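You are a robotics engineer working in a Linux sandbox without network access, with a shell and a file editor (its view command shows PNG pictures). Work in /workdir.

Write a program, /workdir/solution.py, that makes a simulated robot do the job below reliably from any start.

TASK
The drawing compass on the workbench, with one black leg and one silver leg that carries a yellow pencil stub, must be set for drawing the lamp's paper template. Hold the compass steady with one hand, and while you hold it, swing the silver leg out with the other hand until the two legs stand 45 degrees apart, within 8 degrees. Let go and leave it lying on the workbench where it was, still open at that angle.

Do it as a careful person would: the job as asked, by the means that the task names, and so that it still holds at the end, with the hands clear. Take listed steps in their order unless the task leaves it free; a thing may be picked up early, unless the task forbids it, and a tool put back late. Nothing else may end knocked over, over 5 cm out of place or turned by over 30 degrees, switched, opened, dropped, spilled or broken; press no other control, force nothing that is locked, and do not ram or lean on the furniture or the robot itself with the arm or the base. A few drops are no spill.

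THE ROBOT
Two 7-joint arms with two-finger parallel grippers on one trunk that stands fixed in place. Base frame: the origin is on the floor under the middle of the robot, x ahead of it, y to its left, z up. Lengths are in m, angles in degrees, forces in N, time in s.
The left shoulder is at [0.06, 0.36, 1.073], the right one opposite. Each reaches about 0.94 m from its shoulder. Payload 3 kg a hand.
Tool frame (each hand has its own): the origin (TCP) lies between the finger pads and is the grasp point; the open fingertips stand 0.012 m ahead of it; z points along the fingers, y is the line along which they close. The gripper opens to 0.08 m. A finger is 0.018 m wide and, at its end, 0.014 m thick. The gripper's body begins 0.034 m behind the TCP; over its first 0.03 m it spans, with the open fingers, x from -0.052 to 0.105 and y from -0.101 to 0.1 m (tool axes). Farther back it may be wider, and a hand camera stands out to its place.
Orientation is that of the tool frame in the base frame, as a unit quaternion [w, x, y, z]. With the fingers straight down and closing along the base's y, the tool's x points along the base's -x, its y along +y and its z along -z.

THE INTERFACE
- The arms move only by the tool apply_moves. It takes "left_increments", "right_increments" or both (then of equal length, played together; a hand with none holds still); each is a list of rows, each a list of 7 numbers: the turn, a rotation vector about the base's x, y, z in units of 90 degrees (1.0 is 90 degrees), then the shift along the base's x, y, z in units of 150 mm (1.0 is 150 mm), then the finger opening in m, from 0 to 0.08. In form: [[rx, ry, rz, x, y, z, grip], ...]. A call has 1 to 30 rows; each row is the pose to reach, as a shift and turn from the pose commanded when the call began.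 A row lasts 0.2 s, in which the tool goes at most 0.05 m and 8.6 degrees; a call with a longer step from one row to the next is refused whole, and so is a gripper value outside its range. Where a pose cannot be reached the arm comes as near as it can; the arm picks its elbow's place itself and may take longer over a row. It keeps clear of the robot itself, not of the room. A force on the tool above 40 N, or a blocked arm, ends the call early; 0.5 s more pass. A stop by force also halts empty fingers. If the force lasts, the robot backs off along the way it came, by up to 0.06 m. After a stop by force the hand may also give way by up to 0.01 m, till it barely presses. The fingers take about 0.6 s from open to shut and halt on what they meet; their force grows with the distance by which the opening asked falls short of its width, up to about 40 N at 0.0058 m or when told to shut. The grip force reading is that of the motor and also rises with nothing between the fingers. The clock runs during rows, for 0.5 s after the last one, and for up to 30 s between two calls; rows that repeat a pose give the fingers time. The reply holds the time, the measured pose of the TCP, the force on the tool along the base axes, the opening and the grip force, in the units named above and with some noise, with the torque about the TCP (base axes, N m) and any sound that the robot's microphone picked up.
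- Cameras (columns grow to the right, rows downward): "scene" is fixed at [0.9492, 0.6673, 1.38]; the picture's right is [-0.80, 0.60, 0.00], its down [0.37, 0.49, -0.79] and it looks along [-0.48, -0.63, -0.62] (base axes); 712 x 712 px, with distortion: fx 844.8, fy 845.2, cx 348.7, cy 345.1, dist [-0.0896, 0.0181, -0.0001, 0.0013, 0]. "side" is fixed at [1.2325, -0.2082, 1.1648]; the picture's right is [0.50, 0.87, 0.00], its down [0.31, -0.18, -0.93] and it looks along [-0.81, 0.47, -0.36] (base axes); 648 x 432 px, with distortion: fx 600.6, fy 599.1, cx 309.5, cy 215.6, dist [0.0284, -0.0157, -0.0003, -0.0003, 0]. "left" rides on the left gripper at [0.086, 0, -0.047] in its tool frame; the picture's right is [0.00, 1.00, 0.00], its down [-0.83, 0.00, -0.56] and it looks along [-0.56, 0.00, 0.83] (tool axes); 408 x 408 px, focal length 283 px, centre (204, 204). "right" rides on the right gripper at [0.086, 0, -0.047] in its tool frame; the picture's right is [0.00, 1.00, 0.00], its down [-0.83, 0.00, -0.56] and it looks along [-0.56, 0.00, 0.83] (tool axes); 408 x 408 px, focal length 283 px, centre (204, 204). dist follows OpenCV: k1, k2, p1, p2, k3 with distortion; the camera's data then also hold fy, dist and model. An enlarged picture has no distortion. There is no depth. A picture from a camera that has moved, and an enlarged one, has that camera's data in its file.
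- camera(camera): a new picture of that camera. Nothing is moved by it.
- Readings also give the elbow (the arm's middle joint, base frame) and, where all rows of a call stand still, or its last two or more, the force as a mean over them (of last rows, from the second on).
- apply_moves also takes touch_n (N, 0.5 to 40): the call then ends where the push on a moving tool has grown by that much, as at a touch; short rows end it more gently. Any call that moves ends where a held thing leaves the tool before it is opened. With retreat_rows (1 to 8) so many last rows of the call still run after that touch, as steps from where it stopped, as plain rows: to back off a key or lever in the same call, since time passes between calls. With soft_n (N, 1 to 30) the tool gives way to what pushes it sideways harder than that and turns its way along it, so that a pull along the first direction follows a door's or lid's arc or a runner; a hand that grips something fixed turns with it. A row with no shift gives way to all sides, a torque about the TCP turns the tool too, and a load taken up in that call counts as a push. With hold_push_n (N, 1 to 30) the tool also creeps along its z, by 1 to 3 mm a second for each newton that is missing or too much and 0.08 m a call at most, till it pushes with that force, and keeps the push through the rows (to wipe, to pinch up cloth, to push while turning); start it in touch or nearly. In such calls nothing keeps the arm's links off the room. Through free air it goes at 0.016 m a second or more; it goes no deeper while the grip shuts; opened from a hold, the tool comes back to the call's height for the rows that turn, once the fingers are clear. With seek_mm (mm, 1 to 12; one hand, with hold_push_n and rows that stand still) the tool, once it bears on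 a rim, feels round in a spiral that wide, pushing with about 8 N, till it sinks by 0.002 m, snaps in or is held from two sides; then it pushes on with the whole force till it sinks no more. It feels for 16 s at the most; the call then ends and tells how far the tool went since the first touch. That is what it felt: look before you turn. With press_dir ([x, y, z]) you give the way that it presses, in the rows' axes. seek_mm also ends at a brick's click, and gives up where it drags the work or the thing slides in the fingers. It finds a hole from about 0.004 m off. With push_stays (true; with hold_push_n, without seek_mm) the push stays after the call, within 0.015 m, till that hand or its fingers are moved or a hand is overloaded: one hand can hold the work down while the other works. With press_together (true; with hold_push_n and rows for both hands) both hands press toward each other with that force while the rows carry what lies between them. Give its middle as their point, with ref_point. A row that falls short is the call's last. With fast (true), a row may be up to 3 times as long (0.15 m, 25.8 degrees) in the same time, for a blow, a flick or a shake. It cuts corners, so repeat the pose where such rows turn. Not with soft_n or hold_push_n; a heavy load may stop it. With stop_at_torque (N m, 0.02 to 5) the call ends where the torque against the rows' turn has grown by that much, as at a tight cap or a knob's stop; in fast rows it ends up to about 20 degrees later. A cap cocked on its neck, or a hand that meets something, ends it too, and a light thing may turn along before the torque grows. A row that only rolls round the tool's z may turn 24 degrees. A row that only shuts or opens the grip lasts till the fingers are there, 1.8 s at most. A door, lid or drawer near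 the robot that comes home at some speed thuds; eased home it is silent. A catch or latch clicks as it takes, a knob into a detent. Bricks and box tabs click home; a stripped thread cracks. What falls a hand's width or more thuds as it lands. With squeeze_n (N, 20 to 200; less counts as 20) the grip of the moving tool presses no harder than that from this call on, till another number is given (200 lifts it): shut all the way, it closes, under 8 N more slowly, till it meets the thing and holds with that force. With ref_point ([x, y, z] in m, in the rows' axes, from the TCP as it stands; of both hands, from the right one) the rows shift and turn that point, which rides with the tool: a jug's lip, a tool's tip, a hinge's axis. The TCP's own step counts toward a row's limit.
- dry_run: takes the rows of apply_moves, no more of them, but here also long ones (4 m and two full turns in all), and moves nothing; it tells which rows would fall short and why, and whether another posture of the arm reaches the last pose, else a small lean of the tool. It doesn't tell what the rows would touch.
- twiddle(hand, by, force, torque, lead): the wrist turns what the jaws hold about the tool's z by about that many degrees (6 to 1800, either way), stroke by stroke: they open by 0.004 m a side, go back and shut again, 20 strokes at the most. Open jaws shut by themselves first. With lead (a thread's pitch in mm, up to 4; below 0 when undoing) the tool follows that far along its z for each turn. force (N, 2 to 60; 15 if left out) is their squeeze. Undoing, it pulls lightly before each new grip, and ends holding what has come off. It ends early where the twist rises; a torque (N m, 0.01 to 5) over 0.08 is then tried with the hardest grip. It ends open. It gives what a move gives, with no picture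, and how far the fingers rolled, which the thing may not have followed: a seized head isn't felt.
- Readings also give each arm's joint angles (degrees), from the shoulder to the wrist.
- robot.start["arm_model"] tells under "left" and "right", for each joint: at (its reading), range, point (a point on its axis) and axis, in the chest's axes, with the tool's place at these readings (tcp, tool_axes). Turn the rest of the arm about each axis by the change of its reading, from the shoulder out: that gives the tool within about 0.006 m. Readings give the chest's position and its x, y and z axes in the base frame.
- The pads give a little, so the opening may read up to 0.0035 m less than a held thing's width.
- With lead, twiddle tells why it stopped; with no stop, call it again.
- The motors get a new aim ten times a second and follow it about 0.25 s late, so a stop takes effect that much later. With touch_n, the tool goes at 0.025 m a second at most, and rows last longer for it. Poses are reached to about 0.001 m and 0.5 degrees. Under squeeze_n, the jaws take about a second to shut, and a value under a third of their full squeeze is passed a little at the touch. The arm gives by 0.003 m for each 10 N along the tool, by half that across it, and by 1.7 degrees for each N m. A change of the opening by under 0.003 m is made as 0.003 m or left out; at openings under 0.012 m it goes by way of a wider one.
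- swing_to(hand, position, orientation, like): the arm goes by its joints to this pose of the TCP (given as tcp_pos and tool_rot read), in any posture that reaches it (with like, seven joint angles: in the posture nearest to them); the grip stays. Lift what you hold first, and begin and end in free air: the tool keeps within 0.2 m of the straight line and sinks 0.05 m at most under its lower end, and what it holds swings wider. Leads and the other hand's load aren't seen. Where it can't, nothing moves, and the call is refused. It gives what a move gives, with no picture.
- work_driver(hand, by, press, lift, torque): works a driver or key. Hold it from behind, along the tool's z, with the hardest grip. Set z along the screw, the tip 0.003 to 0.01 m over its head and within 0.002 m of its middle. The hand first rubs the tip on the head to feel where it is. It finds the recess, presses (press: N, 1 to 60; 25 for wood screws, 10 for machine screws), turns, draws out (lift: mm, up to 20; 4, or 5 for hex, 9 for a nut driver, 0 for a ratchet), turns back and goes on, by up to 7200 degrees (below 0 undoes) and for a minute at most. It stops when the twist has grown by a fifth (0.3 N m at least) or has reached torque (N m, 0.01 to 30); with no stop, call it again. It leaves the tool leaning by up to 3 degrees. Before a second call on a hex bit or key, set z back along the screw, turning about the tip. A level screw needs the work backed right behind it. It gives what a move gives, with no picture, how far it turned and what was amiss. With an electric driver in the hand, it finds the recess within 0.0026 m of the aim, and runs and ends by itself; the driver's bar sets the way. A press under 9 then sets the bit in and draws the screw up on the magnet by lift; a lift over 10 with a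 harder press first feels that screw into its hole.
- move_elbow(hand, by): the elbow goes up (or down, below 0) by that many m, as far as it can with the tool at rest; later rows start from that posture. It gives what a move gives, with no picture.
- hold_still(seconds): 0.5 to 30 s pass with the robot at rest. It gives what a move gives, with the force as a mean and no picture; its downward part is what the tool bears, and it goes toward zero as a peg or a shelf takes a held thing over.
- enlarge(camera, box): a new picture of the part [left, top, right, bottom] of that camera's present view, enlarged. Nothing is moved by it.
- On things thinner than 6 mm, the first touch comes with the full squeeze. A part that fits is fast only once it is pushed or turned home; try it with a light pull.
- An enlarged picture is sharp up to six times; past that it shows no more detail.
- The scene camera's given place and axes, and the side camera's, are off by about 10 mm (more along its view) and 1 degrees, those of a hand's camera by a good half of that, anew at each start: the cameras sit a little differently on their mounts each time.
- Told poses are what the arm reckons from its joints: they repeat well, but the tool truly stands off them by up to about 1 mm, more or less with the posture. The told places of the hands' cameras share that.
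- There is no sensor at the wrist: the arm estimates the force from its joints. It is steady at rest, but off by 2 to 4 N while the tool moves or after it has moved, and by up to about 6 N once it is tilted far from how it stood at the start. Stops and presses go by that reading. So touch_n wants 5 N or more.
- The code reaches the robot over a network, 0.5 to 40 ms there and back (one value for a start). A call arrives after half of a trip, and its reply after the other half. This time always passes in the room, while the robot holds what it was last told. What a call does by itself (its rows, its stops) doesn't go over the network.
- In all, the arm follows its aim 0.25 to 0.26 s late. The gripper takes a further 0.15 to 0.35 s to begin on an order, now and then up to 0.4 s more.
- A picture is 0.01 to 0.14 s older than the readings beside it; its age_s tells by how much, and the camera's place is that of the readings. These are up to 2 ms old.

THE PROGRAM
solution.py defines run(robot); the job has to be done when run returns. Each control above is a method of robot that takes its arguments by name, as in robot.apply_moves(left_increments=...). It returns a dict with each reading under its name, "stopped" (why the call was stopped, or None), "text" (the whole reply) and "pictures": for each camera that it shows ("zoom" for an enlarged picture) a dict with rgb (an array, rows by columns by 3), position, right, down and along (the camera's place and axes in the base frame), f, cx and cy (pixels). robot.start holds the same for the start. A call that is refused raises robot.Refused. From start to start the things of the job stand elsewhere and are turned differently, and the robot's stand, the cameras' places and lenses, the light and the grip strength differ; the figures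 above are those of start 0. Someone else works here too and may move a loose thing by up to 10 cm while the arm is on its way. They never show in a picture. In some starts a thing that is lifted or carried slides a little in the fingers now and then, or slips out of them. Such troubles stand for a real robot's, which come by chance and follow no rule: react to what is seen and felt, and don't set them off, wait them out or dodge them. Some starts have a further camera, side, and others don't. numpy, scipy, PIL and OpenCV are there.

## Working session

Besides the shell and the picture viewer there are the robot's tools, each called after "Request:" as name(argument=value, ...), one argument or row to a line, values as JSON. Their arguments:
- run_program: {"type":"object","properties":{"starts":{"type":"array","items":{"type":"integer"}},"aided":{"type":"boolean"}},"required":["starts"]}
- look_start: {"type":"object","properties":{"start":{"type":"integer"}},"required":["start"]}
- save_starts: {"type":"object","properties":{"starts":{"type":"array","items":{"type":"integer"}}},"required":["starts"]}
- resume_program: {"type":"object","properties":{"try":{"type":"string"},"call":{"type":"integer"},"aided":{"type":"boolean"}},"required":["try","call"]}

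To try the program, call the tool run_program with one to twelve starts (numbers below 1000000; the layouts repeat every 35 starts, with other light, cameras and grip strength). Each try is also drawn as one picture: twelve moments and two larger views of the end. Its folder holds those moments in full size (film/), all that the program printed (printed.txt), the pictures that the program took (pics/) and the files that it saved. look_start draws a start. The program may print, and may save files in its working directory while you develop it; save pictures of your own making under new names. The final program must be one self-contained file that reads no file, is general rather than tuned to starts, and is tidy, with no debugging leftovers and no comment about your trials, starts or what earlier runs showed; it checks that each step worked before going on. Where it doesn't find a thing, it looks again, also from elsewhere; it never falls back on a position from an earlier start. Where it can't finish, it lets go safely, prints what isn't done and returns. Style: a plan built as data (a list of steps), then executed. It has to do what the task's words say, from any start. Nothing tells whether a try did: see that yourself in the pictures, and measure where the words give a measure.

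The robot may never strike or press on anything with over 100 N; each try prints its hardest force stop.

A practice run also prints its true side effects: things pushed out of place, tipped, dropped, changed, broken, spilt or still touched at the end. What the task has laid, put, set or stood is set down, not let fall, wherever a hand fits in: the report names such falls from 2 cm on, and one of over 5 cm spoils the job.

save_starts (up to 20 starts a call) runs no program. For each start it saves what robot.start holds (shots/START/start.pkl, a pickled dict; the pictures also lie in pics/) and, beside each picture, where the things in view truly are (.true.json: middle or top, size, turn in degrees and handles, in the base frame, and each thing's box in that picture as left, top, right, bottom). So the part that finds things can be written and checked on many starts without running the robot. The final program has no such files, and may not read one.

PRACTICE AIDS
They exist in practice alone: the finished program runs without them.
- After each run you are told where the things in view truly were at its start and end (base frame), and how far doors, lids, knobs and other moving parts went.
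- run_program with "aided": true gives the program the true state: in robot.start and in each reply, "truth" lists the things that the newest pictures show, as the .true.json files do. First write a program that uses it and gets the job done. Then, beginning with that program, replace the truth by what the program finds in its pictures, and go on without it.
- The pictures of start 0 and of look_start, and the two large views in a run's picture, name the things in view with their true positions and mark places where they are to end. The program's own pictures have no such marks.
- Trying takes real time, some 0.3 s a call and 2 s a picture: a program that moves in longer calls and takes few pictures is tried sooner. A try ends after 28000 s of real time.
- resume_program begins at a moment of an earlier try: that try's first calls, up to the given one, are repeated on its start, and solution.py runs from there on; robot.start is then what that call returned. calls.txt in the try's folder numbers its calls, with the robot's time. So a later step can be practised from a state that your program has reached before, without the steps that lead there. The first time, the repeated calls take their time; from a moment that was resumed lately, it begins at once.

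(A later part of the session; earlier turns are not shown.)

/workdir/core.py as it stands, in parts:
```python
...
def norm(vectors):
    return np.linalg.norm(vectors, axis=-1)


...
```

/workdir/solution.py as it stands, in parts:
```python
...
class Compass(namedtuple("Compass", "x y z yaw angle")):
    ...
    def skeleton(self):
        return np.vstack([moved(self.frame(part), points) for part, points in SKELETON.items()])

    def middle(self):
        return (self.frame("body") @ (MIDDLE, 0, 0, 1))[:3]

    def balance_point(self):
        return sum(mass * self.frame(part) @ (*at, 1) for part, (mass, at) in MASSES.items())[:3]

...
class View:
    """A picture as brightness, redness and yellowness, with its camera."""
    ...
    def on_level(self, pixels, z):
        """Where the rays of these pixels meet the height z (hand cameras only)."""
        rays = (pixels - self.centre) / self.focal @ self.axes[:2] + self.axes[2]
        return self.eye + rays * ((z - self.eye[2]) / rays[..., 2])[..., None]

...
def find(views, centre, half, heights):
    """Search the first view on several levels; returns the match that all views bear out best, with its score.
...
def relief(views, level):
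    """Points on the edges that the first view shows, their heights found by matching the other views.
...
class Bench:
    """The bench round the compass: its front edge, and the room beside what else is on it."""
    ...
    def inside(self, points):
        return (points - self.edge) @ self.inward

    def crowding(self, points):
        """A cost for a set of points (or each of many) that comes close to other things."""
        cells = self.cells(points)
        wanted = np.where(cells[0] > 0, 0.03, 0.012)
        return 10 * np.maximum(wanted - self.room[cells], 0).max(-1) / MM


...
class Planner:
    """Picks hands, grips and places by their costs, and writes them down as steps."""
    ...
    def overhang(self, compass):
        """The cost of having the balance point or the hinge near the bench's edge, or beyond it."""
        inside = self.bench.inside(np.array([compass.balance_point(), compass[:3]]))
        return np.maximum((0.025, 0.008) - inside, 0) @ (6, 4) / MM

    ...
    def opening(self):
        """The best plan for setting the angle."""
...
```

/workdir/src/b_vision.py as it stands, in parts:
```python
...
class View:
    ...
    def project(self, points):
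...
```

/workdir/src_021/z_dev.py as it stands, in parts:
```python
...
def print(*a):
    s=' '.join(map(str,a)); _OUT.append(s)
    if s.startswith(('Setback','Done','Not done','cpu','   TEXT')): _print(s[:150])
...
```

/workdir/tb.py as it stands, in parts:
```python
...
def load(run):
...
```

View /workdir/runs/022_start403/film.png

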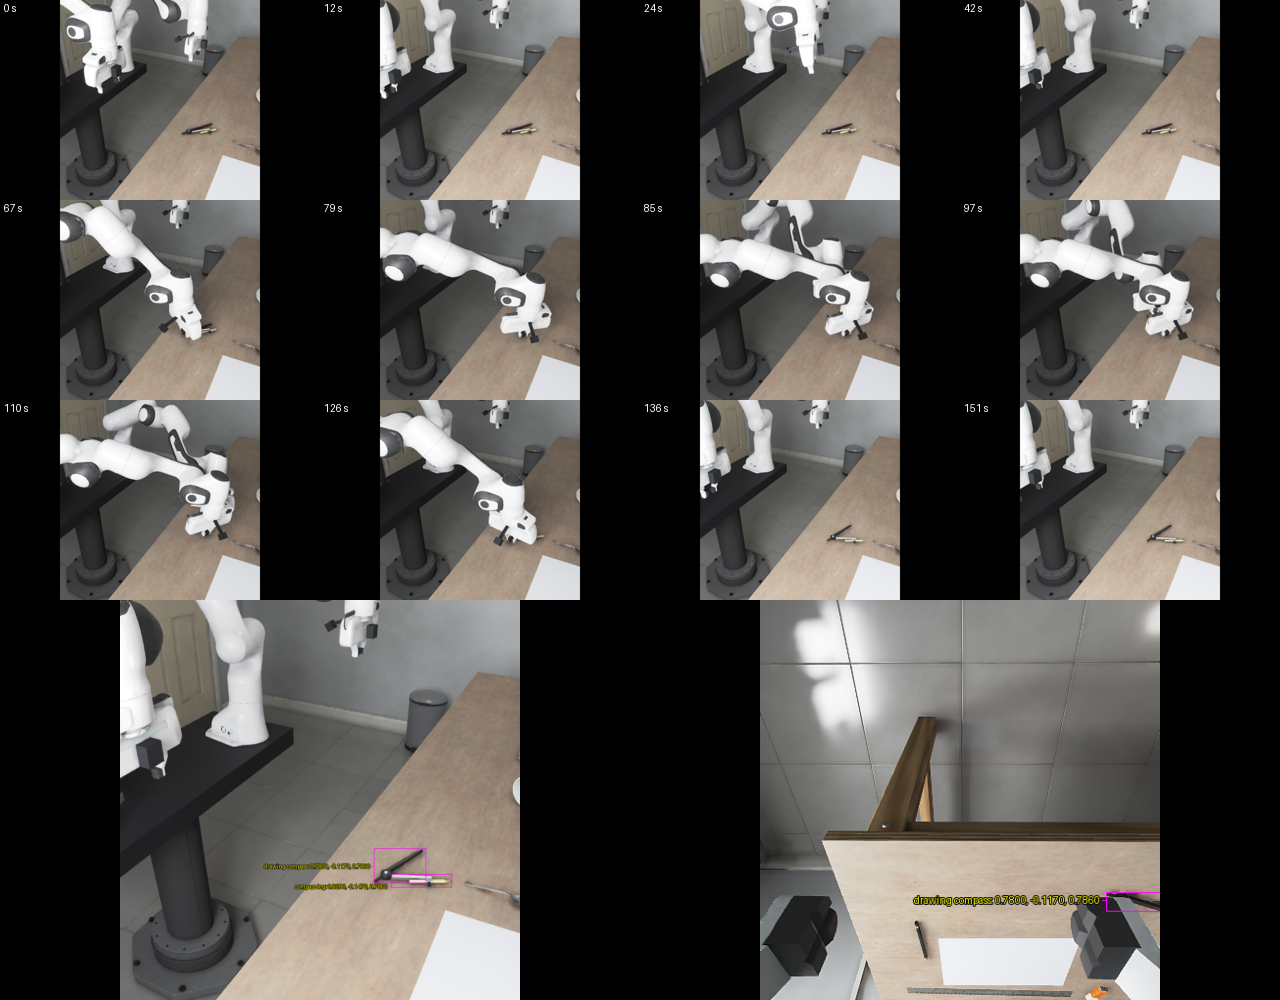

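```bash
cd /workdir && ls runs/022_start403 runs/022_start403/film runs/022_start403/pics | head -70; cut -c1-200 runs/022_start403/calls.txt | head -70; cat tp.py | head -50
```

```text
runs/022_start403:
calls.txt
film
film.png
pics
printed.txt
solution.py

runs/022_start403/film:
00_0s.png
01_12s.png
02_24s.png
03_42s.png
04_67s.png
05_79s.png
06_85s.png
07_97s.png
08_110s.png
09_126s.png
10_136s.png
11_151s.png

runs/022_start403/pics:
000_left.json
000_left.png
000_right.json
000_right.png
000_scene.json
000_scene.png
000_side.json
000_side.png
004_left.json
004_left.png
007_right.json
007_right.png
008_scene.json
008_scene.png
011_right.json
011_right.png
013_right.json
013_right.png
015_right.json
015_right.png
016_zoom.json
016_zoom.png
022_right.json
022_right.png
037_left.json
037_left.png
073_right.json
073_right.png
075_right.json
075_right.png
078_right.json
078_right.png
079_zoom.json
079_zoom.png
1 4.2 s apply_moves
2 6.5 s apply_moves
3 6.5 s camera
4 8.9 s apply_moves
5 11.4 s apply_moves
6 11.4 s camera
7 11.9 s camera
8 24.1 s apply_moves
9 24.1 s camera
10 25.9 s apply_moves
11 25.9 s camera
12 27.6 s apply_moves
13 27.6 s camera
14 36.0 s enlarge
15 41.9 s apply_moves
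16 61.0 s apply_moves
17 61.0 s camera
18 64.0 s apply_moves
19 66.8 s apply_moves
20 67.7 s apply_moves
21 69.1 s apply_moves
22 70.1 s apply_moves
23 72.0 s apply_moves
24 72.0 s dry_run
25 78.6 s apply_moves
26 80.3 s apply_moves
27 85.3 s apply_moves
28 85.3 s camera
29 88.1 s apply_moves
30 91.2 s apply_moves
31 92.2 s apply_moves
32 93.7 s apply_moves
33 94.6 s apply_moves
34 96.7 s apply_moves
35 96.8 s dry_run
36 98.9 s apply_moves
37 98.9 s dry_run
38 101.0 s apply_moves
39 101.1 s dry_run
40 103.2 s apply_moves
41 103.2 s dry_run
42 105.4 s apply_moves
43 105.4 s dry_run
44 107.5 s apply_moves
45 107.5 s dry_run
46 109.7 s apply_moves
47 111.6 s apply_moves
48 114.0 s apply_moves
49 119.1 s apply_moves
50 119.1 s dry_run
51 125.7 s apply_moves
52 127.6 s apply_moves
53 129.5 s apply_moves
54 131.7 s apply_moves
55 136.0 s apply_moves
56 139.5 s apply_moves
57 139.5 s camera
58 141.5 s apply_moves
59 141.5 s camera
60 143.3 s apply_moves
61 143.3 s camera
62 144.8 s enlarge
63 150.5 s apply_moves
import json,glob,time,sys,pickle
from core import *
def truth(s):
    th={}
    for f in glob.glob(f'shots/{s}/pics/*.true.json'):
        for t in json.load(open(f))['things']: th[t['name']]=t
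    l=th['compass leg']; return Compass(l['pivot'][0],l['pivot'][1],0.78,th['drawing compass']['yaw'],l['now'])
class B:
    def __init__(s,e): s.e=e
    def inside(s,p): return np.asarray(p)[...,0]-s.e
    def crowding(s,P): return np.zeros(P.shape[:-2])
def g(x):
    if isinstance(x,Grip): return f"{x.hand[0]}:{x.part}:{'out' if STYLES[x.style][0] else 'in'}{STYLES[x.style][1]}{'c%d'%STYLES[x.style][2] if STYLES[x.style][2] else ''}"
    if isinstance(x,Compass): return '(%.0f %.0f %.0f)'%(*(x.middle()-c.middle())[:2]*1e3,x.yaw-c.yaw)
    return x[0]
EDGE={1:0.66,6:0.65,9:0.68,24:0.66,33:0.62,16:0.67,3:0.832,4:0.688,8:0.63,5:0.637,30:0.637,10:0.584}
if __name__=='__main__':
  for s in map(int,sys.argv[1:]):
    c=home=truth(s); rest=home
    for rnd in range(5):
        t=time.time(); P=Planner(B(EDGE.get(s,0.58)),cur if rnd else c,home,[]); cur=P.compass
        far,turn=rest.offset(cur)
        if abs(cur.angle-45)>5:
            pl=P.opening(); pl=pl if pl.steps else P.fetching()
        elif far>0.012 or turn>8: pl=P.moving(P.homes())
        else: break
        st=pl.steps
        if st is None: print(s,'NONE',round(time.time()-t,1)); break
        print(s,np.round(c.middle()[:2],2),c.yaw,*[x[0]+' '+g(x[1]) for x in st],'cost',round(pl.cost),'t',round(time.time()-t,1),flush=True)
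        rest=pl.rest or home
        for x in st:
            if x[0] in('slide','carry'): cur=x[1]._replace(angle=cur.angle)
            if x[0]=='secure':
                t=time.time(); h=Planner(P.bench,cur,home,[]).haven(x[1:])
                if h: print('   haven',g(h),'inside',round(P.bench.inside(cur.balance_point()),3),'->',round(P.bench.inside(h.balance_point()),3),[float(spare_reach(q.hand,tool_for(q,h)).round(3)) for q in x[1:]],round(time.time()-t,1)); cur=h
            if x[0]=='swing': cur=cur._replace(angle=45.)
```

Request:
run_program(
  starts=[412,413,414,415,416,417,418,419,420,421,422,423],
  aided=false,
)

```text
start 412: the program ran to its end; ended at 130 s after 63 calls; force stops 0; side effects: none; picture: runs/023_start412/film.png
truly, at the start (base frame, m): drawing compass middle [0.708, -0.095, 0.786], turned -169.0 degrees; compass leg middle [0.689, -0.074, 0.786], turned to 12.0 degrees (shut 0.0, open 75.0); pipe lamp body middle [0.958, 0.31, 0.836], turned -114.0 degrees; small powder cup middle [0.973, 0.178, 0.796], turned -90.0 degrees; paper sheet middle [0.955, -0.35, 0.78], its own corners [[0.847, -0.204, 0.78], [0.853, -0.5, 0.78], [1.062, -0.497, 0.78], [1.057, -0.2, 0.78]], 100% lying open
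truly, at the end (base frame, m): drawing compass middle [0.707, -0.094, 0.786], turned -169.0 degrees; compass leg middle [0.706, -0.036, 0.786], turned to 45.8 degrees (shut 0.0, open 75.0)
truly, parts that move: compass leg turns from 0 (shut) to 75 (open) degrees: 12 at the start, 12 to 45.8 on the way, 45.8 at the end; kitchen scale tare button slides from 0 (shut) to 2 (open) mm: -0 at the start, -0 to -0 on the way, -0 at the end
Done: the compass lies in its place, open at 46 degrees.

start 413: the program ran to its end; ended at 170 s after 70 calls; force stops 0; side effects: none; picture: runs/023_start413/film.png
truly, at the start (base frame, m): drawing compass middle [0.761, 0.091, 0.786], turned 17.0 degrees; compass leg middle [0.783, 0.072, 0.786], turned to 12.0 degrees (shut 0.0, open 75.0)
truly, at the end (base frame, m): drawing compass middle [0.754, 0.082, 0.786], turned 16.0 degrees; compass leg middle [0.762, 0.026, 0.786], turned to 44.2 degrees (shut 0.0, open 75.0)
truly, parts that move: compass leg turns from 0 (shut) to 75 (open) degrees: 12 at the start, 11.6 to 44.2 on the way, 44.2 at the end
Done: the compass lies in its place, open at 44 degrees.

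start 414: the program ran to its end; ended at 118 s after 57 calls; force stops 0; side effects: none; picture: runs/023_start414/film.png
truly, at the start (base frame, m): drawing compass middle [0.777, -0.017, 0.786], turned -97.0 degrees; compass leg middle [0.751, -0.029, 0.786], turned to 12.0 degrees (shut 0.0, open 75.0); teaspoon middle [0.93, -0.115, 0.787], turned -8.0 degrees
truly, at the end (base frame, m): drawing compass middle [0.775, -0.017, 0.786], turned -98.0 degrees; compass leg middle [0.721, -0.001, 0.786], turned to 44.5 degrees (shut 0.0, open 75.0)
truly, parts that move: compass leg turns from 0 (shut) to 75 (open) degrees: 12 at the start, 12 to 44.5 on the way, 44.5 at the end
Done: the compass lies in its place, open at 44 degrees.

start 415: the program ran to its end; ended at 119 s after 61 calls; force stops 0; side effects: none; picture: runs/023_start415/film.png
truly, at the start (base frame, m): drawing compass middle [0.707, 0.182, 0.786], turned 77.0 degrees; compass leg middle [0.734, 0.191, 0.786], turned to 12.0 degrees (shut 0.0, open 75.0); teaspoon middle [0.98, -0.115, 0.787], turned -8.0 degrees
truly, at the end (base frame, m): drawing compass middle [0.707, 0.182, 0.786], turned 77.0 degrees; compass leg middle [0.759, 0.16, 0.786], turned to 44.3 degrees (shut 0.0, open 75.0)
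truly, parts that move: compass leg turns from 0 (shut) to 75 (open) degrees: 12 at the start, 11.9 to 44.3 on the way, 44.3 at the end
Done: the compass lies in its place, open at 45 degrees.

start 416: the program ran to its end; ended at 133 s after 63 calls; force stops 0; side effects: none; picture: runs/023_start416/film.png
truly, at the start (base frame, m): drawing compass middle [0.793, -0.079, 0.786], turned 75.0 degrees; compass leg middle [0.821, -0.071, 0.786], turned to 12.0 degrees (shut 0.0, open 75.0)
truly, at the end (base frame, m): drawing compass middle [0.793, -0.078, 0.786], turned 75.0 degrees; compass leg middle [0.844, -0.101, 0.786], turned to 44.3 degrees (shut 0.0, open 75.0)
truly, parts that move: compass leg turns from 0 (shut) to 75 (open) degrees: 12 at the start, 11.5 to 44.3 on the way, 44.3 at the end
Done: the compass lies in its place, open at 45 degrees.

start 417: the program ran to its end; ended at 121 s after 61 calls; force stops 0; side effects: none; picture: runs/023_start417/film.png
truly, at the start (base frame, m): drawing compass middle [0.778, -0.148, 0.786], turned -100.0 degrees; compass leg middle [0.751, -0.158, 0.786], turned to 12.0 degrees (shut 0.0, open 75.0); small powder cup middle [1.023, 0.178, 0.796], turned -90.0 degrees
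truly, at the end (base frame, m): drawing compass middle [0.779, -0.147, 0.786], turned -98.0 degrees; compass leg middle [0.723, -0.127, 0.786], turned to 47.8 degrees (shut 0.0, open 75.0)
truly, parts that move: compass leg turns from 0 (shut) to 75 (open) degrees: 12 at the start, 12 to 47.8 on the way, 47.8 at the end
Done: the compass lies in its place, open at 48 degrees.

start 418: the program ran to its end; ended at 121 s after 61 calls; force stops 0; side effects: none; picture: runs/023_start418/film.png
truly, at the start (base frame, m): drawing compass middle [0.79, 0.087, 0.786], turned -46.0 degrees; compass leg middle [0.783, 0.059, 0.786], turned to 12.0 degrees (shut 0.0, open 75.0)
truly, at the end (base frame, m): drawing compass middle [0.79, 0.087, 0.786], turned -45.0 degrees; compass leg middle [0.742, 0.054, 0.786], turned to 46.9 degrees (shut 0.0, open 75.0)
truly, parts that move: compass leg turns from 0 (shut) to 75 (open) degrees: 12 at the start, 12 to 47 on the way, 46.9 at the end
Done: the compass lies in its place, open at 48 degrees.

start 419: the program ran to its end; ended at 128 s after 61 calls; force stops 0; side effects: none; picture: runs/023_start419/film.png
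truly, at the start (base frame, m): drawing compass middle [0.727, 0.151, 0.786], turned -176.0 degrees; compass leg middle [0.71, 0.174, 0.786], turned to 12.0 degrees (shut 0.0, open 75.0)
truly, at the end (base frame, m): drawing compass middle [0.727, 0.15, 0.786], turned -175.0 degrees; compass leg middle [0.733, 0.208, 0.786], turned to 46.3 degrees (shut 0.0, open 75.0)
truly, parts that move: compass leg turns from 0 (shut) to 75 (open) degrees: 12 at the start, 12 to 46.3 on the way, 46.3 at the end
Done: the compass lies in its place, open at 47 degrees.

start 420: the program ran to its end; ended at 135 s after 63 calls; force stops 0; side effects: none; picture: runs/023_start420/film.png
truly, at the start (base frame, m): drawing compass middle [0.766, 0.197, 0.786], turned -155.0 degrees; compass leg middle [0.743, 0.213, 0.786], turned to 12.0 degrees (shut 0.0, open 75.0)
truly, at the end (base frame, m): drawing compass middle [0.769, 0.2, 0.786], turned -153.0 degrees; compass leg middle [0.753, 0.256, 0.786], turned to 46.6 degrees (shut 0.0, open 75.0)
truly, parts that move: compass leg turns from 0 (shut) to 75 (open) degrees: 12 at the start, 12 to 46.6 on the way, 46.6 at the end
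Done: the compass lies in its place, open at 47 degrees.

start 421: the program ran to its end; ended at 129 s after 61 calls; force stops 0; side effects: none; picture: runs/023_start421/film.png
truly, at the start (base frame, m): drawing compass middle [0.833, 0.11, 0.786], turned -62.0 degrees; compass leg middle [0.819, 0.086, 0.786], turned to 12.0 degrees (shut 0.0, open 75.0)
truly, at the end (base frame, m): drawing compass middle [0.834, 0.11, 0.786], turned -62.0 degrees; compass leg middle [0.779, 0.091, 0.786], turned to 45.2 degrees (shut 0.0, open 75.0)
truly, parts that move: compass leg turns from 0 (shut) to 75 (open) degrees: 12 at the start, 11.7 to 45.2 on the way, 45.2 at the end
Done: the compass lies in its place, open at 45 degrees.

start 422: the program ran to its end; ended at 117 s after 57 calls; force stops 0; side effects: none; picture: runs/023_start422/film.png
truly, at the start (base frame, m): drawing compass middle [0.696, -0.003, 0.786], turned -73.0 degrees; compass leg middle [0.677, -0.025, 0.786], turned to 12.0 degrees (shut 0.0, open 75.0)
truly, at the end (base frame, m): drawing compass middle [0.697, -0.004, 0.786], turned -72.0 degrees; compass leg middle [0.641, -0.013, 0.786], turned to 43.9 degrees (shut 0.0, open 75.0)
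truly, parts that move: compass leg turns from 0 (shut) to 75 (open) degrees: 12 at the start, 12 to 43.9 on the way, 43.9 at the end
Done: the compass lies in its place, open at 44 degrees.

start 423: the program ran to its end; ended at 204 s after 90 calls; force stops 0; side effects: none; picture: runs/023_start423/film.png
truly, at the start (base frame, m): drawing compass middle [0.855, -0.02, 0.786], turned -103.0 degrees; compass leg middle [0.828, -0.029, 0.784], turned to 12.0 degrees (shut 0.0, open 75.0)
truly, at the end (base frame, m): drawing compass middle [0.878, -0.019, 0.786], turned -103.0 degrees; compass leg middle [0.824, 0.006, 0.784], turned to 48.6 degrees (shut 0.0, open 75.0)
truly, parts that move: compass leg turns from 0 (shut) to 75 (open) degrees: 12 at the start, 12 to 48.6 on the way, 48.6 at the end
Done: the compass lies in its place, open at 48 degrees.
```

```bash
cd /workdir && python3 tp.py 18 2>&1 | tail -5; cut -c1-60 runs/023_start413/calls.txt | sed -n 1,26p
```

```text
18 [ 0.76 -0.1 ] 52.0 take r:body:out14 slide (-40 20 80) take l:leg:out19 swing l:leg:out19 secure r:body:out14 leave l slide (0 0 0) leave r cost 308 t 0.8
1 3.2 s apply_moves
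2 5.6 s apply_moves
3 5.6 s camera
4 8.9 s apply_moves
5 11.2 s apply_moves
6 11.2 s camera
7 11.5 s camera
8 20.9 s apply_moves
9 20.9 s camera
10 22.8 s apply_moves
11 22.8 s camera
12 24.4 s apply_moves
13 24.5 s camera
14 32.4 s enlarge
15 37.8 s apply_moves
16 40.9 s apply_moves
17 41.0 s camera
18 42.9 s apply_moves
19 42.9 s camera
20 44.6 s apply_moves
21 44.6 s camera
22 52.0 s enlarge
23 57.7 s apply_moves
24 74.4 s apply_moves
25 74.4 s camera
26 77.5 s apply_moves
```

Request:
run_program(
  starts=[424,425,426,427,428,429,430,431,432,433,434,458],
  aided=false,
)

```text
start 424: the program ran to its end; ended at 168 s after 82 calls; force stops 0; side effects: none; picture: runs/024_start424/film.png
truly, at the start (base frame, m): drawing compass middle [0.858, 0.051, 0.786], turned -84.0 degrees; compass leg middle [0.836, 0.033, 0.786], turned to 12.0 degrees (shut 0.0, open 75.0)
truly, at the end (base frame, m): drawing compass middle [0.858, 0.053, 0.786], turned -83.0 degrees; compass leg middle [0.8, 0.056, 0.786], turned to 46.5 degrees (shut 0.0, open 75.0)
truly, parts that move: compass leg turns from 0 (shut) to 75 (open) degrees: 12 at the start, 12 to 46.5 on the way, 46.5 at the end
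Done: the compass lies in its place, open at 46 degrees.

start 425: the program ran to its end; ended at 115 s after 59 calls; force stops 0; side effects: none; picture: runs/024_start425/film.png
truly, at the start (base frame, m): drawing compass middle [0.678, 0.147, 0.786], turned -52.0 degrees; compass leg middle [0.668, 0.121, 0.786], turned to 12.0 degrees (shut 0.0, open 75.0)
truly, at the end (base frame, m): drawing compass middle [0.684, 0.148, 0.786], turned -51.0 degrees; compass leg middle [0.634, 0.119, 0.786], turned to 45.4 degrees (shut 0.0, open 75.0)
truly, parts that move: compass leg turns from 0 (shut) to 75 (open) degrees: 12 at the start, 11.9 to 45.4 on the way, 45.4 at the end
Done: the compass lies in its place, open at 46 degrees.

start 426: the program ran to its end; ended at 135 s after 65 calls; force stops 0; side effects: none; picture: runs/024_start426/film.png
truly, at the start (base frame, m): drawing compass middle [0.784, 0.172, 0.786], turned 157.0 degrees; compass leg middle [0.78, 0.2, 0.786], turned to 12.0 degrees (shut 0.0, open 75.0)
truly, at the end (base frame, m): drawing compass middle [0.787, 0.173, 0.786], turned 164.0 degrees; compass leg middle [0.811, 0.225, 0.786], turned to 45.3 degrees (shut 0.0, open 75.0)
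truly, parts that move: compass leg turns from 0 (shut) to 75 (open) degrees: 12 at the start, 12 to 45.3 on the way, 45.3 at the end
Done: the compass lies in its place, open at 45 degrees.

start 427: the program ran to its end; ended at 141 s after 65 calls; force stops 0; side effects: none; picture: runs/024_start427/film.png
truly, at the start (base frame, m): drawing compass middle [0.702, 0.253, 0.786], turned -173.0 degrees; compass leg middle [0.684, 0.275, 0.786], turned to 12.0 degrees (shut 0.0, open 75.0); teaspoon middle [0.98, -0.115, 0.787], turned -8.0 degrees; small powder cup middle [1.023, 0.178, 0.796], turned -90.0 degrees
truly, at the end (base frame, m): drawing compass middle [0.699, 0.252, 0.786], turned -174.0 degrees; compass leg middle [0.704, 0.311, 0.786], turned to 47.1 degrees (shut 0.0, open 75.0)
truly, parts that move: compass leg turns from 0 (shut) to 75 (open) degrees: 12 at the start, 11.9 to 47.1 on the way, 47.1 at the end
Done: the compass lies in its place, open at 47 degrees.

start 428: the program ran to its end; ended at 178 s after 83 calls; force stops 0; side effects: none; picture: runs/024_start428/film.png
truly, at the start (base frame, m): drawing compass middle [0.82, -0.017, 0.786], turned 99.0 degrees; compass leg middle [0.842, 0.001, 0.786], turned to 12.0 degrees (shut 0.0, open 75.0)
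truly, at the end (base frame, m): drawing compass middle [0.821, -0.017, 0.786], turned 90.0 degrees; compass leg middle [0.877, -0.027, 0.786], turned to 45.1 degrees (shut 0.0, open 75.0)
truly, parts that move: compass leg turns from 0 (shut) to 75 (open) degrees: 12 at the start, 12 to 45.1 on the way, 45.1 at the end
Done: the compass lies in its place, open at 46 degrees.

start 429: the program ran to its end; ended at 133 s after 61 calls; force stops 0; side effects: none; picture: runs/024_start429/film.png
truly, at the start (base frame, m): drawing compass middle [0.872, 0.078, 0.786], turned -39.0 degrees; compass leg middle [0.869, 0.049, 0.786], turned to 12.0 degrees (shut 0.0, open 75.0)
truly, at the end (base frame, m): drawing compass middle [0.878, 0.083, 0.786], turned -39.0 degrees; compass leg middle [0.837, 0.045, 0.786], turned to 43.6 degrees (shut 0.0, open 75.0)
truly, parts that move: compass leg turns from 0 (shut) to 75 (open) degrees: 12 at the start, 11.9 to 43.6 on the way, 43.6 at the end
Done: the compass lies in its place, open at 45 degrees.

start 430: the program ran to its end; ended at 124 s after 61 calls; force stops 0; side effects: none; picture: runs/024_start430/film.png
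truly, at the start (base frame, m): drawing compass middle [0.701, 0.287, 0.786], turned 7.0 degrees; compass leg middle [0.719, 0.265, 0.786], turned to 12.0 degrees (shut 0.0, open 75.0)
truly, at the end (base frame, m): drawing compass middle [0.703, 0.288, 0.786], turned 8.0 degrees; compass leg middle [0.701, 0.231, 0.786], turned to 44.5 degrees (shut 0.0, open 75.0)
truly, parts that move: compass leg turns from 0 (shut) to 75 (open) degrees: 12 at the start, 12 to 44.5 on the way, 44.5 at the end
Done: the compass lies in its place, open at 45 degrees.

start 431: the program ran to its end; ended at 135 s after 63 calls; force stops 0; side effects: none; picture: runs/024_start431/film.png
truly, at the start (base frame, m): drawing compass middle [0.773, 0.11, 0.786], turned -171.0 degrees; compass leg middle [0.755, 0.131, 0.786], turned to 12.0 degrees (shut 0.0, open 75.0)
truly, at the end (base frame, m): drawing compass middle [0.775, 0.109, 0.786], turned -168.0 degrees; compass leg middle [0.775, 0.169, 0.786], turned to 47.9 degrees (shut 0.0, open 75.0)
truly, parts that move: compass leg turns from 0 (shut) to 75 (open) degrees: 12 at the start, 12 to 48.8 on the way, 47.9 at the end
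Done: the compass lies in its place, open at 48 degrees.

start 432: the program ran to its end; ended at 128 s after 62 calls; force stops 0; side effects: none; picture: runs/024_start432/film.png
truly, at the start (base frame, m): drawing compass middle [0.723, -0.108, 0.786], turned 7.0 degrees; compass leg middle [0.741, -0.13, 0.786], turned to 12.0 degrees (shut 0.0, open 75.0)
truly, at the end (base frame, m): drawing compass middle [0.723, -0.104, 0.786], turned 6.0 degrees; compass leg middle [0.718, -0.162, 0.786], turned to 46.5 degrees (shut 0.0, open 75.0)
truly, parts that move: compass leg turns from 0 (shut) to 75 (open) degrees: 12 at the start, 12 to 47 on the way, 46.5 at the end
Done: the compass lies in its place, open at 46 degrees.

start 433: the program ran to its end; ended at 128 s after 61 calls; force stops 0; side effects: none; picture: runs/024_start433/film.png
truly, at the start (base frame, m): drawing compass middle [0.772, -0.044, 0.786], turned -132.0 degrees; compass leg middle [0.744, -0.039, 0.786], turned to 12.0 degrees (shut 0.0, open 75.0)
truly, at the end (base frame, m): drawing compass middle [0.775, -0.043, 0.786], turned -132.0 degrees; compass leg middle [0.739, 0.002, 0.786], turned to 45.6 degrees (shut 0.0, open 75.0)
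truly, parts that move: compass leg turns from 0 (shut) to 75 (open) degrees: 12 at the start, 12 to 45.6 on the way, 45.6 at the end
Done: the compass lies in its place, open at 46 degrees.

start 434: the program ran to its end; ended at 128 s after 61 calls; force stops 0; side effects: none; picture: runs/024_start434/film.png
truly, at the start (base frame, m): drawing compass middle [0.668, 0.113, 0.786], turned -172.0 degrees; compass leg middle [0.65, 0.135, 0.786], turned to 12.0 degrees (shut 0.0, open 75.0); teaspoon middle [0.93, -0.065, 0.787], turned -8.0 degrees
truly, at the end (base frame, m): drawing compass middle [0.671, 0.11, 0.786], turned -172.0 degrees; compass leg middle [0.674, 0.168, 0.786], turned to 46.6 degrees (shut 0.0, open 75.0)
truly, parts that move: compass leg turns from 0 (shut) to 75 (open) degrees: 12 at the start, 12 to 46.6 on the way, 46.6 at the end
Done: the compass lies in its place, open at 47 degrees.

start 458: the program ran to its end; ended at 252 s after 115 calls; force stops 0; side effects: none; picture: runs/024_start458/film.png
truly, at the start (base frame, m): drawing compass middle [0.855, -0.02, 0.786], turned -103.0 degrees; compass leg middle [0.828, -0.029, 0.784], turned to 12.0 degrees (shut 0.0, open 75.0)
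truly, at the end (base frame, m): drawing compass middle [0.879, -0.022, 0.786], turned -105.0 degrees; compass leg middle [0.826, 0.004, 0.784], turned to 46.9 degrees (shut 0.0, open 75.0)
truly, parts that move: compass leg turns from 0 (shut) to 75 (open) degrees: 12 at the start, 12 to 47 on the way, 46.9 at the end
Setback: the left hand didn't arrive (stopped in row 18 (right hand): the force on the tool changed by as much as was asked; the commanded pose now lies on the row's line, as far along as the tool got).
Done: the compass lies in its place, open at 47 degrees.
```

View /workdir/runs/024_start458/film.png

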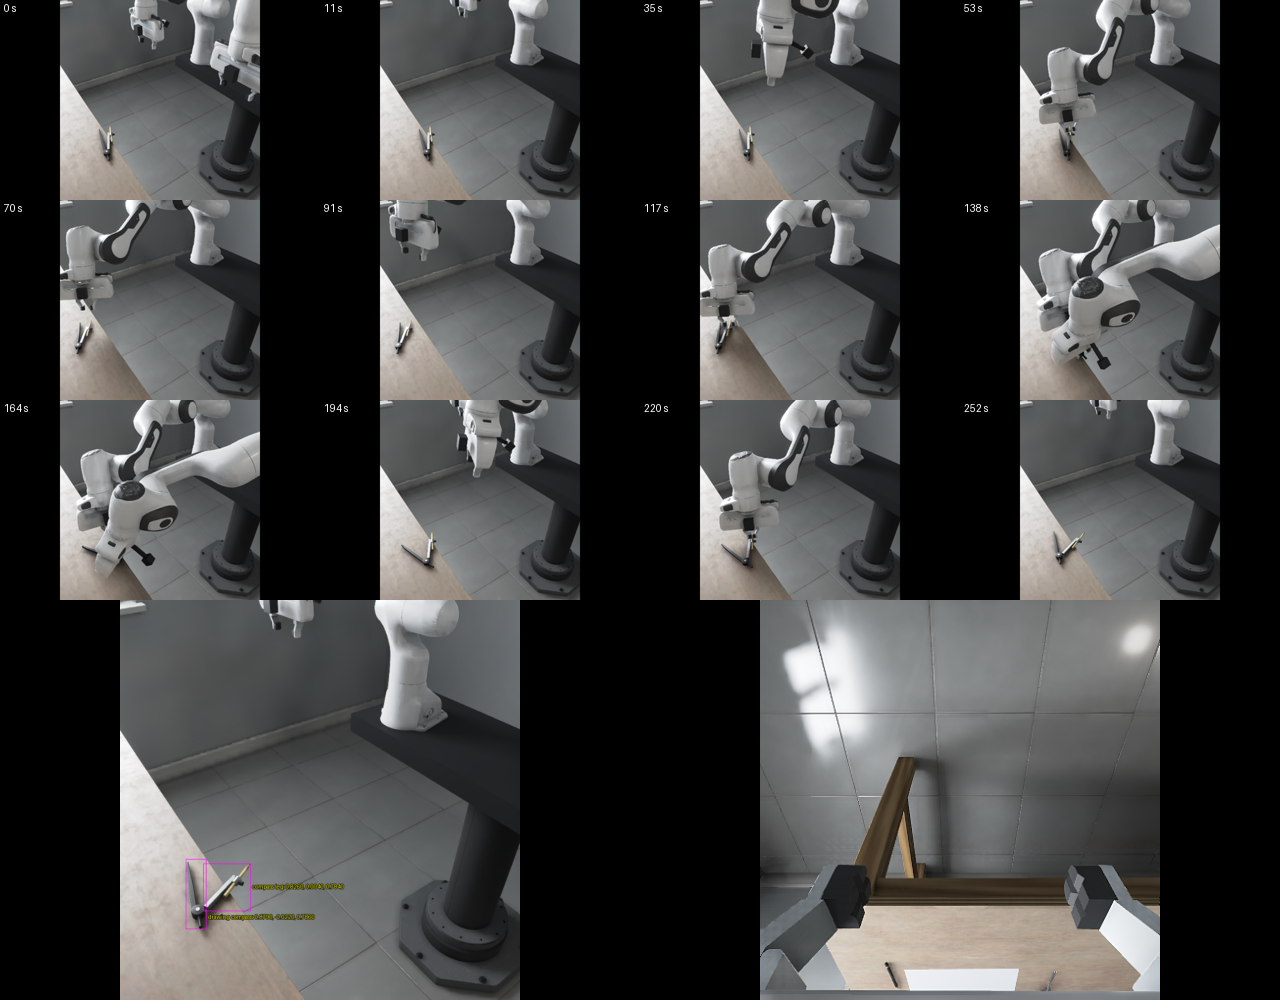

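```bash
cd /workdir && cat > /tmp/r403.py <<'EOF'
import sys, json, numpy as np
sys.path.insert(0,'/workdir')
from PIL import Image
from solution import *
d='/workdir/runs/022_start403/pics/'
def pic(n):
    j=json.load(open(d+n+'.json')); j['rgb']=np.array(Image.open(d+n+'.png').convert('RGB')); return j
print({k:v for k,v in pic('015_right').items() if k!='rgb'})
views=[View(pic(n)) for n in ('015_right','013_right','011_right')]
s,c=find(views,np.array([0.76,-0.1,0.78]),0.3,np.arange(0.66,0.91,0.03))
print(s,c,c.middle())
b=Bench(views,c); print('edge',b.edge,b.inward,'things',len(b.things))
P=Planner(b,c,c,[])
print('hinge inside',b.inside(np.array(c[:3])),'balance',b.inside(P.home.balance_point()),'overhang',P.overhang(P.home),'crowd',b.crowding(P.home.skeleton()))
pl=P.opening()
print(pl.cost,[x[0] for x in pl.steps], pl.rest and (pl.rest.middle()-c.middle(), pl.rest.yaw-c.yaw))
EOF
python3 /tmp/r403.py; cut -c1-80 runs/024_start458/calls.txt | sed -n 55,115p | paste - - - 
```

```text
{'position': [0.6261, -0.1568, 1.0915], 'right': [-0.3443, 0.9388, 0.004], 'down': [0.6749, 0.2444, 0.6962], 'along': [0.6527, 0.2424, -0.7178], 'f': 282.6, 'cx': 204.0, 'cy': 204.0, 'age_s': 0.049}
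0.7470316640183896 Compass(x=np.float64(0.7286223003530274), y=np.float64(-0.13590579890317842), z=np.float64(0.7854265130565921), yaw=np.float64(52.66720264646971), angle=np.float64(12.790666266373929)) [ 0.75985415 -0.09495679  0.78542651]
edge [ 0.62735415 -0.09495679  0.78542651] [1. 0. 0.] things 10707
hinge inside 0.10126815216273632 balance 0.14164460371611043 overhang 0.0 crowd 0.0
1397.5973282494901 ['take', 'slide', 'take', 'swing', 'secure', 'leave', 'slide', 'leave'] (array([ 0.008, -0.032,  0.   ]), np.float64(16.000000000000007))
55 142.0 s apply_moves	56 143.4 s apply_moves	57 144.4 s apply_moves
58 146.3 s apply_moves	59 146.4 s dry_run	60 148.5 s apply_moves
61 148.6 s dry_run	62 150.7 s apply_moves	63 150.7 s dry_run
64 153.0 s apply_moves	65 153.0 s dry_run	66 155.2 s apply_moves
67 155.2 s dry_run	68 157.3 s apply_moves	69 157.4 s dry_run
70 159.5 s apply_moves	71 160.1 s dry_run	72 164.2 s apply_moves
73 166.2 s apply_moves	74 168.3 s apply_moves	75 173.4 s apply_moves
76 173.5 s dry_run	77 174.6 s apply_moves	78 174.7 s dry_run
79 177.0 s apply_moves	80 178.8 s apply_moves	81 180.5 s apply_moves
82 182.8 s apply_moves	83 188.0 s apply_moves	84 191.7 s apply_moves
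85 191.8 s camera	86 193.7 s apply_moves	87 193.7 s camera
88 195.5 s apply_moves	89 195.5 s camera	90 197.1 s enlarge
91 203.3 s apply_moves	92 208.5 s apply_moves	93 208.5 s camera
94 211.7 s apply_moves	95 214.4 s apply_moves	96 215.3 s apply_moves
97 216.8 s apply_moves	98 217.7 s apply_moves	99 219.7 s apply_moves
100 219.7 s dry_run	101 220.8 s apply_moves	102 220.9 s dry_run
103 225.2 s apply_moves	104 227.0 s apply_moves	105 228.9 s apply_moves
106 231.1 s apply_moves	107 236.2 s apply_moves	108 240.4 s apply_moves
109 240.4 s camera	110 242.4 s apply_moves	111 242.4 s camera
112 244.1 s apply_moves	113 244.1 s camera	114 245.7 s enlarge
115 252.0 s apply_moves		
```

```bash
cd /workdir && cat >> /tmp/r403.py <<'EOF'
import cv2
img=views[0]
rgb=cv2.resize(pic('015_right')['rgb'],None,fx=2,fy=2)
out=rgb.copy()
px=img.project(b.things)
for p,t in zip(px,b.things):
    h=t[2]-c.z
    col=(0,200,0) if h<0.005 else (0,0,255) if h<0.03 else (255,0,0)
    cv2.circle(out,(int(p[0]*2),int(p[1]*2)),1,col,-1)
Image.fromarray(np.hstack([rgb,out])).save('/tmp/t403.png')
near=b.things[norm((b.things-c.middle())[:,:2])<0.2]
print(np.histogram(near[:,2]-c.z,bins=[-1,0.005,0.03,0.06,0.1,1]))
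EOF
python3 /tmp/r403.py | tail -1
```

```text
(array([303, 138,   8, 135,   0]), array([-1.   ,  0.005,  0.03 ,  0.06 ,  0.1  ,  1.   ]))
```

View /tmp/t403.png

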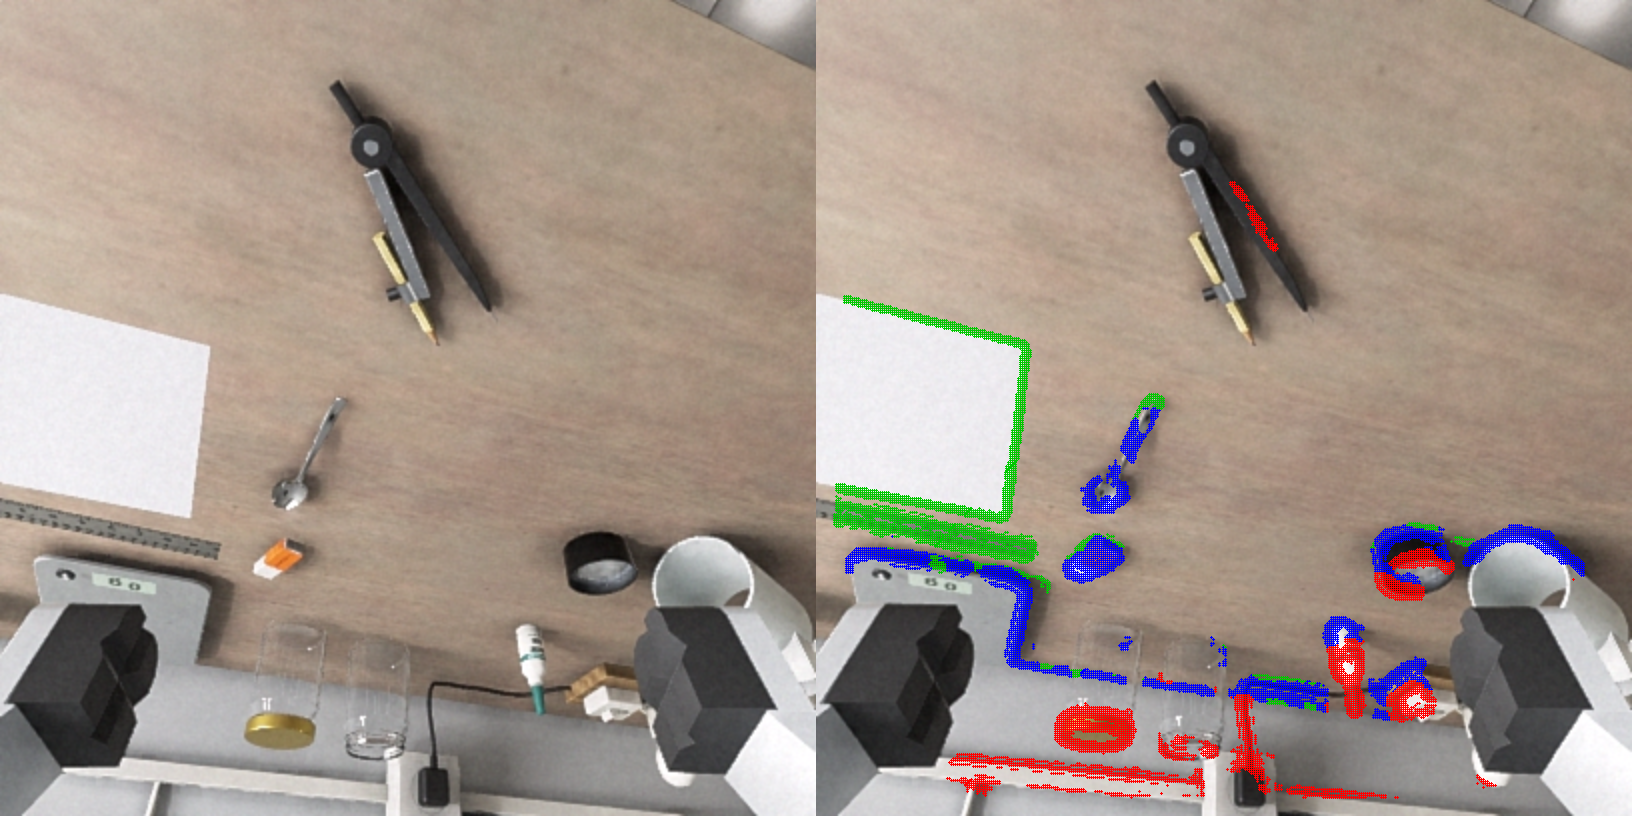

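```bash
cd /workdir && cat > /tmp/ph.py <<'EOF'
import sys, json, glob, os, re, pickle, numpy as np
sys.path.insert(0,'/workdir')
from PIL import Image
from solution import *
def pic(f):
    j=json.load(open(f[:-4]+'.json')); j['rgb']=np.array(Image.open(f).convert('RGB')); return j
def job(d):
    fs=sorted(glob.glob(d+'/pics/*.png'))
    res=[]
    for k,f in enumerate(fs):
        if not f.endswith('zoom.png'): continue
        views=[View(pic(g)) for g in fs[k-3:k][::-1]]
        v=views[0]; place=v.on_level(np.array([204.,110.]),0.78)
        s,c=find(views,place,0.3,[0.78])
        if not c: res.append(None); continue
        things=relief(views,c.z)
        res.append((d,os.path.basename(f),c,things,v.eye))
    return res
if __name__=='__main__':
    from multiprocessing import Pool
    ds=sorted(glob.glob('/workdir/runs/02[234]_start*'))
    with Pool(2) as p: out=[r for rs in p.map(job,ds) for r in rs if r]
    pickle.dump(out,open('/tmp/ph.pkl','wb'))
    for d,f,c,things,eye in out:
        sk=c.skeleton()
        d3=norm(things[:,None]-sk).min(1)
        behind=eye+(things-eye)*((c.z+0.006-eye[2])/(things[:,2]-eye[2]))[:,None]
        dl=norm(behind[:,None]-sk).min(1)
        ph=(d3>=0.02)
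        print(d[-12:],f[:3],'n',len(things),'sight<10:',(ph&(dl<0.01)).sum(),'<15:',(ph&(dl<0.015)).sum(),'<20:',(ph&(dl<0.02)).sum(),'<30:',(ph&(dl<0.03)).sum(), 'max h %.3f'%(things[ph&(dl<0.02),2]-c.z).max(initial=0))
EOF
OMP_NUM_THREADS=1 timeout 570 python3 /tmp/ph.py | awk '{ if ($6+$8+$10+$12>0) print; else z++ } END {print z" surveys with none"}'
```

```text
022_start400 017 n 13144 sight<10: 0 <15: 1 <20: 16 <30: 109 max h 0.000
022_start400 074 n 13280 sight<10: 0 <15: 2 <20: 23 <30: 127 max h 0.000
022_start401 017 n 14068 sight<10: 0 <15: 0 <20: 6 <30: 156 max h 0.004
022_start402 016 n 14646 sight<10: 0 <15: 3 <20: 24 <30: 104 max h 0.000
022_start402 079 n 14650 sight<10: 0 <15: 0 <20: 26 <30: 159 max h 0.000
022_start403 016 n 13054 sight<10: 144 <15: 144 <20: 144 <30: 144 max h 0.080
022_start403 079 n 14092 sight<10: 0 <15: 0 <20: 0 <30: 17 max h 0.000
022_start406 016 n 14901 sight<10: 0 <15: 1 <20: 32 <30: 222 max h 0.000
022_start406 078 n 13835 sight<10: 0 <15: 0 <20: 35 <30: 254 max h 0.000
022_start407 016 n 13749 sight<10: 0 <15: 0 <20: 0 <30: 156 max h 0.000
022_start407 071 n 14354 sight<10: 0 <15: 0 <20: 1 <30: 483 max h 0.000
022_start411 077 n 13306 sight<10: 0 <15: 0 <20: 0 <30: 12 max h 0.000
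023_start413 017 n 13165 sight<10: 0 <15: 4 <20: 30 <30: 117 max h 0.000
023_start413 028 n 14659 sight<10: 0 <15: 2 <20: 15 <30: 85 max h 0.000
023_start413 088 n 15188 sight<10: 0 <15: 7 <20: 31 <30: 124 max h 0.000
023_start416 079 n 14927 sight<10: 0 <15: 2 <20: 23 <30: 80 max h 0.004
023_start423 017 n 13642 sight<10: 0 <15: 3 <20: 39 <30: 199 max h 0.000
023_start423 051 n 14648 sight<10: 0 <15: 0 <20: 0 <30: 141 max h 0.000
023_start423 111 n 13750 sight<10: 0 <15: 0 <20: 30 <30: 154 max h 0.000
024_start425 016 n 13782 sight<10: 0 <15: 0 <20: 16 <30: 334 max h 0.000
024_start425 072 n 13619 sight<10: 0 <15: 0 <20: 16 <30: 125 max h 0.004
024_start427 016 n 12360 sight<10: 0 <15: 0 <20: 22 <30: 100 max h 0.000
024_start427 080 n 13396 sight<10: 0 <15: 0 <20: 21 <30: 139 max h 0.000
024_start432 016 n 12685 sight<10: 0 <15: 0 <20: 10 <30: 82 max h 0.000
024_start432 077 n 13643 sight<10: 0 <15: 0 <20: 5 <30: 94 max h 0.000
024_start433 017 n 16159 sight<10: 0 <15: 0 <20: 7 <30: 58 max h 0.000
024_start433 077 n 16209 sight<10: 0 <15: 0 <20: 10 <30: 80 max h 0.000
024_start434 016 n 14485 sight<10: 0 <15: 0 <20: 16 <30: 40 max h 0.000
024_start434 076 n 14527 sight<10: 0 <15: 0 <20: 8 <30: 84 max h 0.000
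024_start458 017 n 14714 sight<10: 0 <15: 2 <20: 22 <30: 165 max h 0.000
024_start458 049 n 12356 sight<10: 0 <15: 0 <20: 0 <30: 158 max h 0.000
024_start458 113 n 14899 sight<10: 0 <15: 8 <20: 56 <30: 195 max h 0.000
024_start458 140 n 11947 sight<10: 0 <15: 0 <20: 17 <30: 120 max h 0.000
45 surveys with none
```

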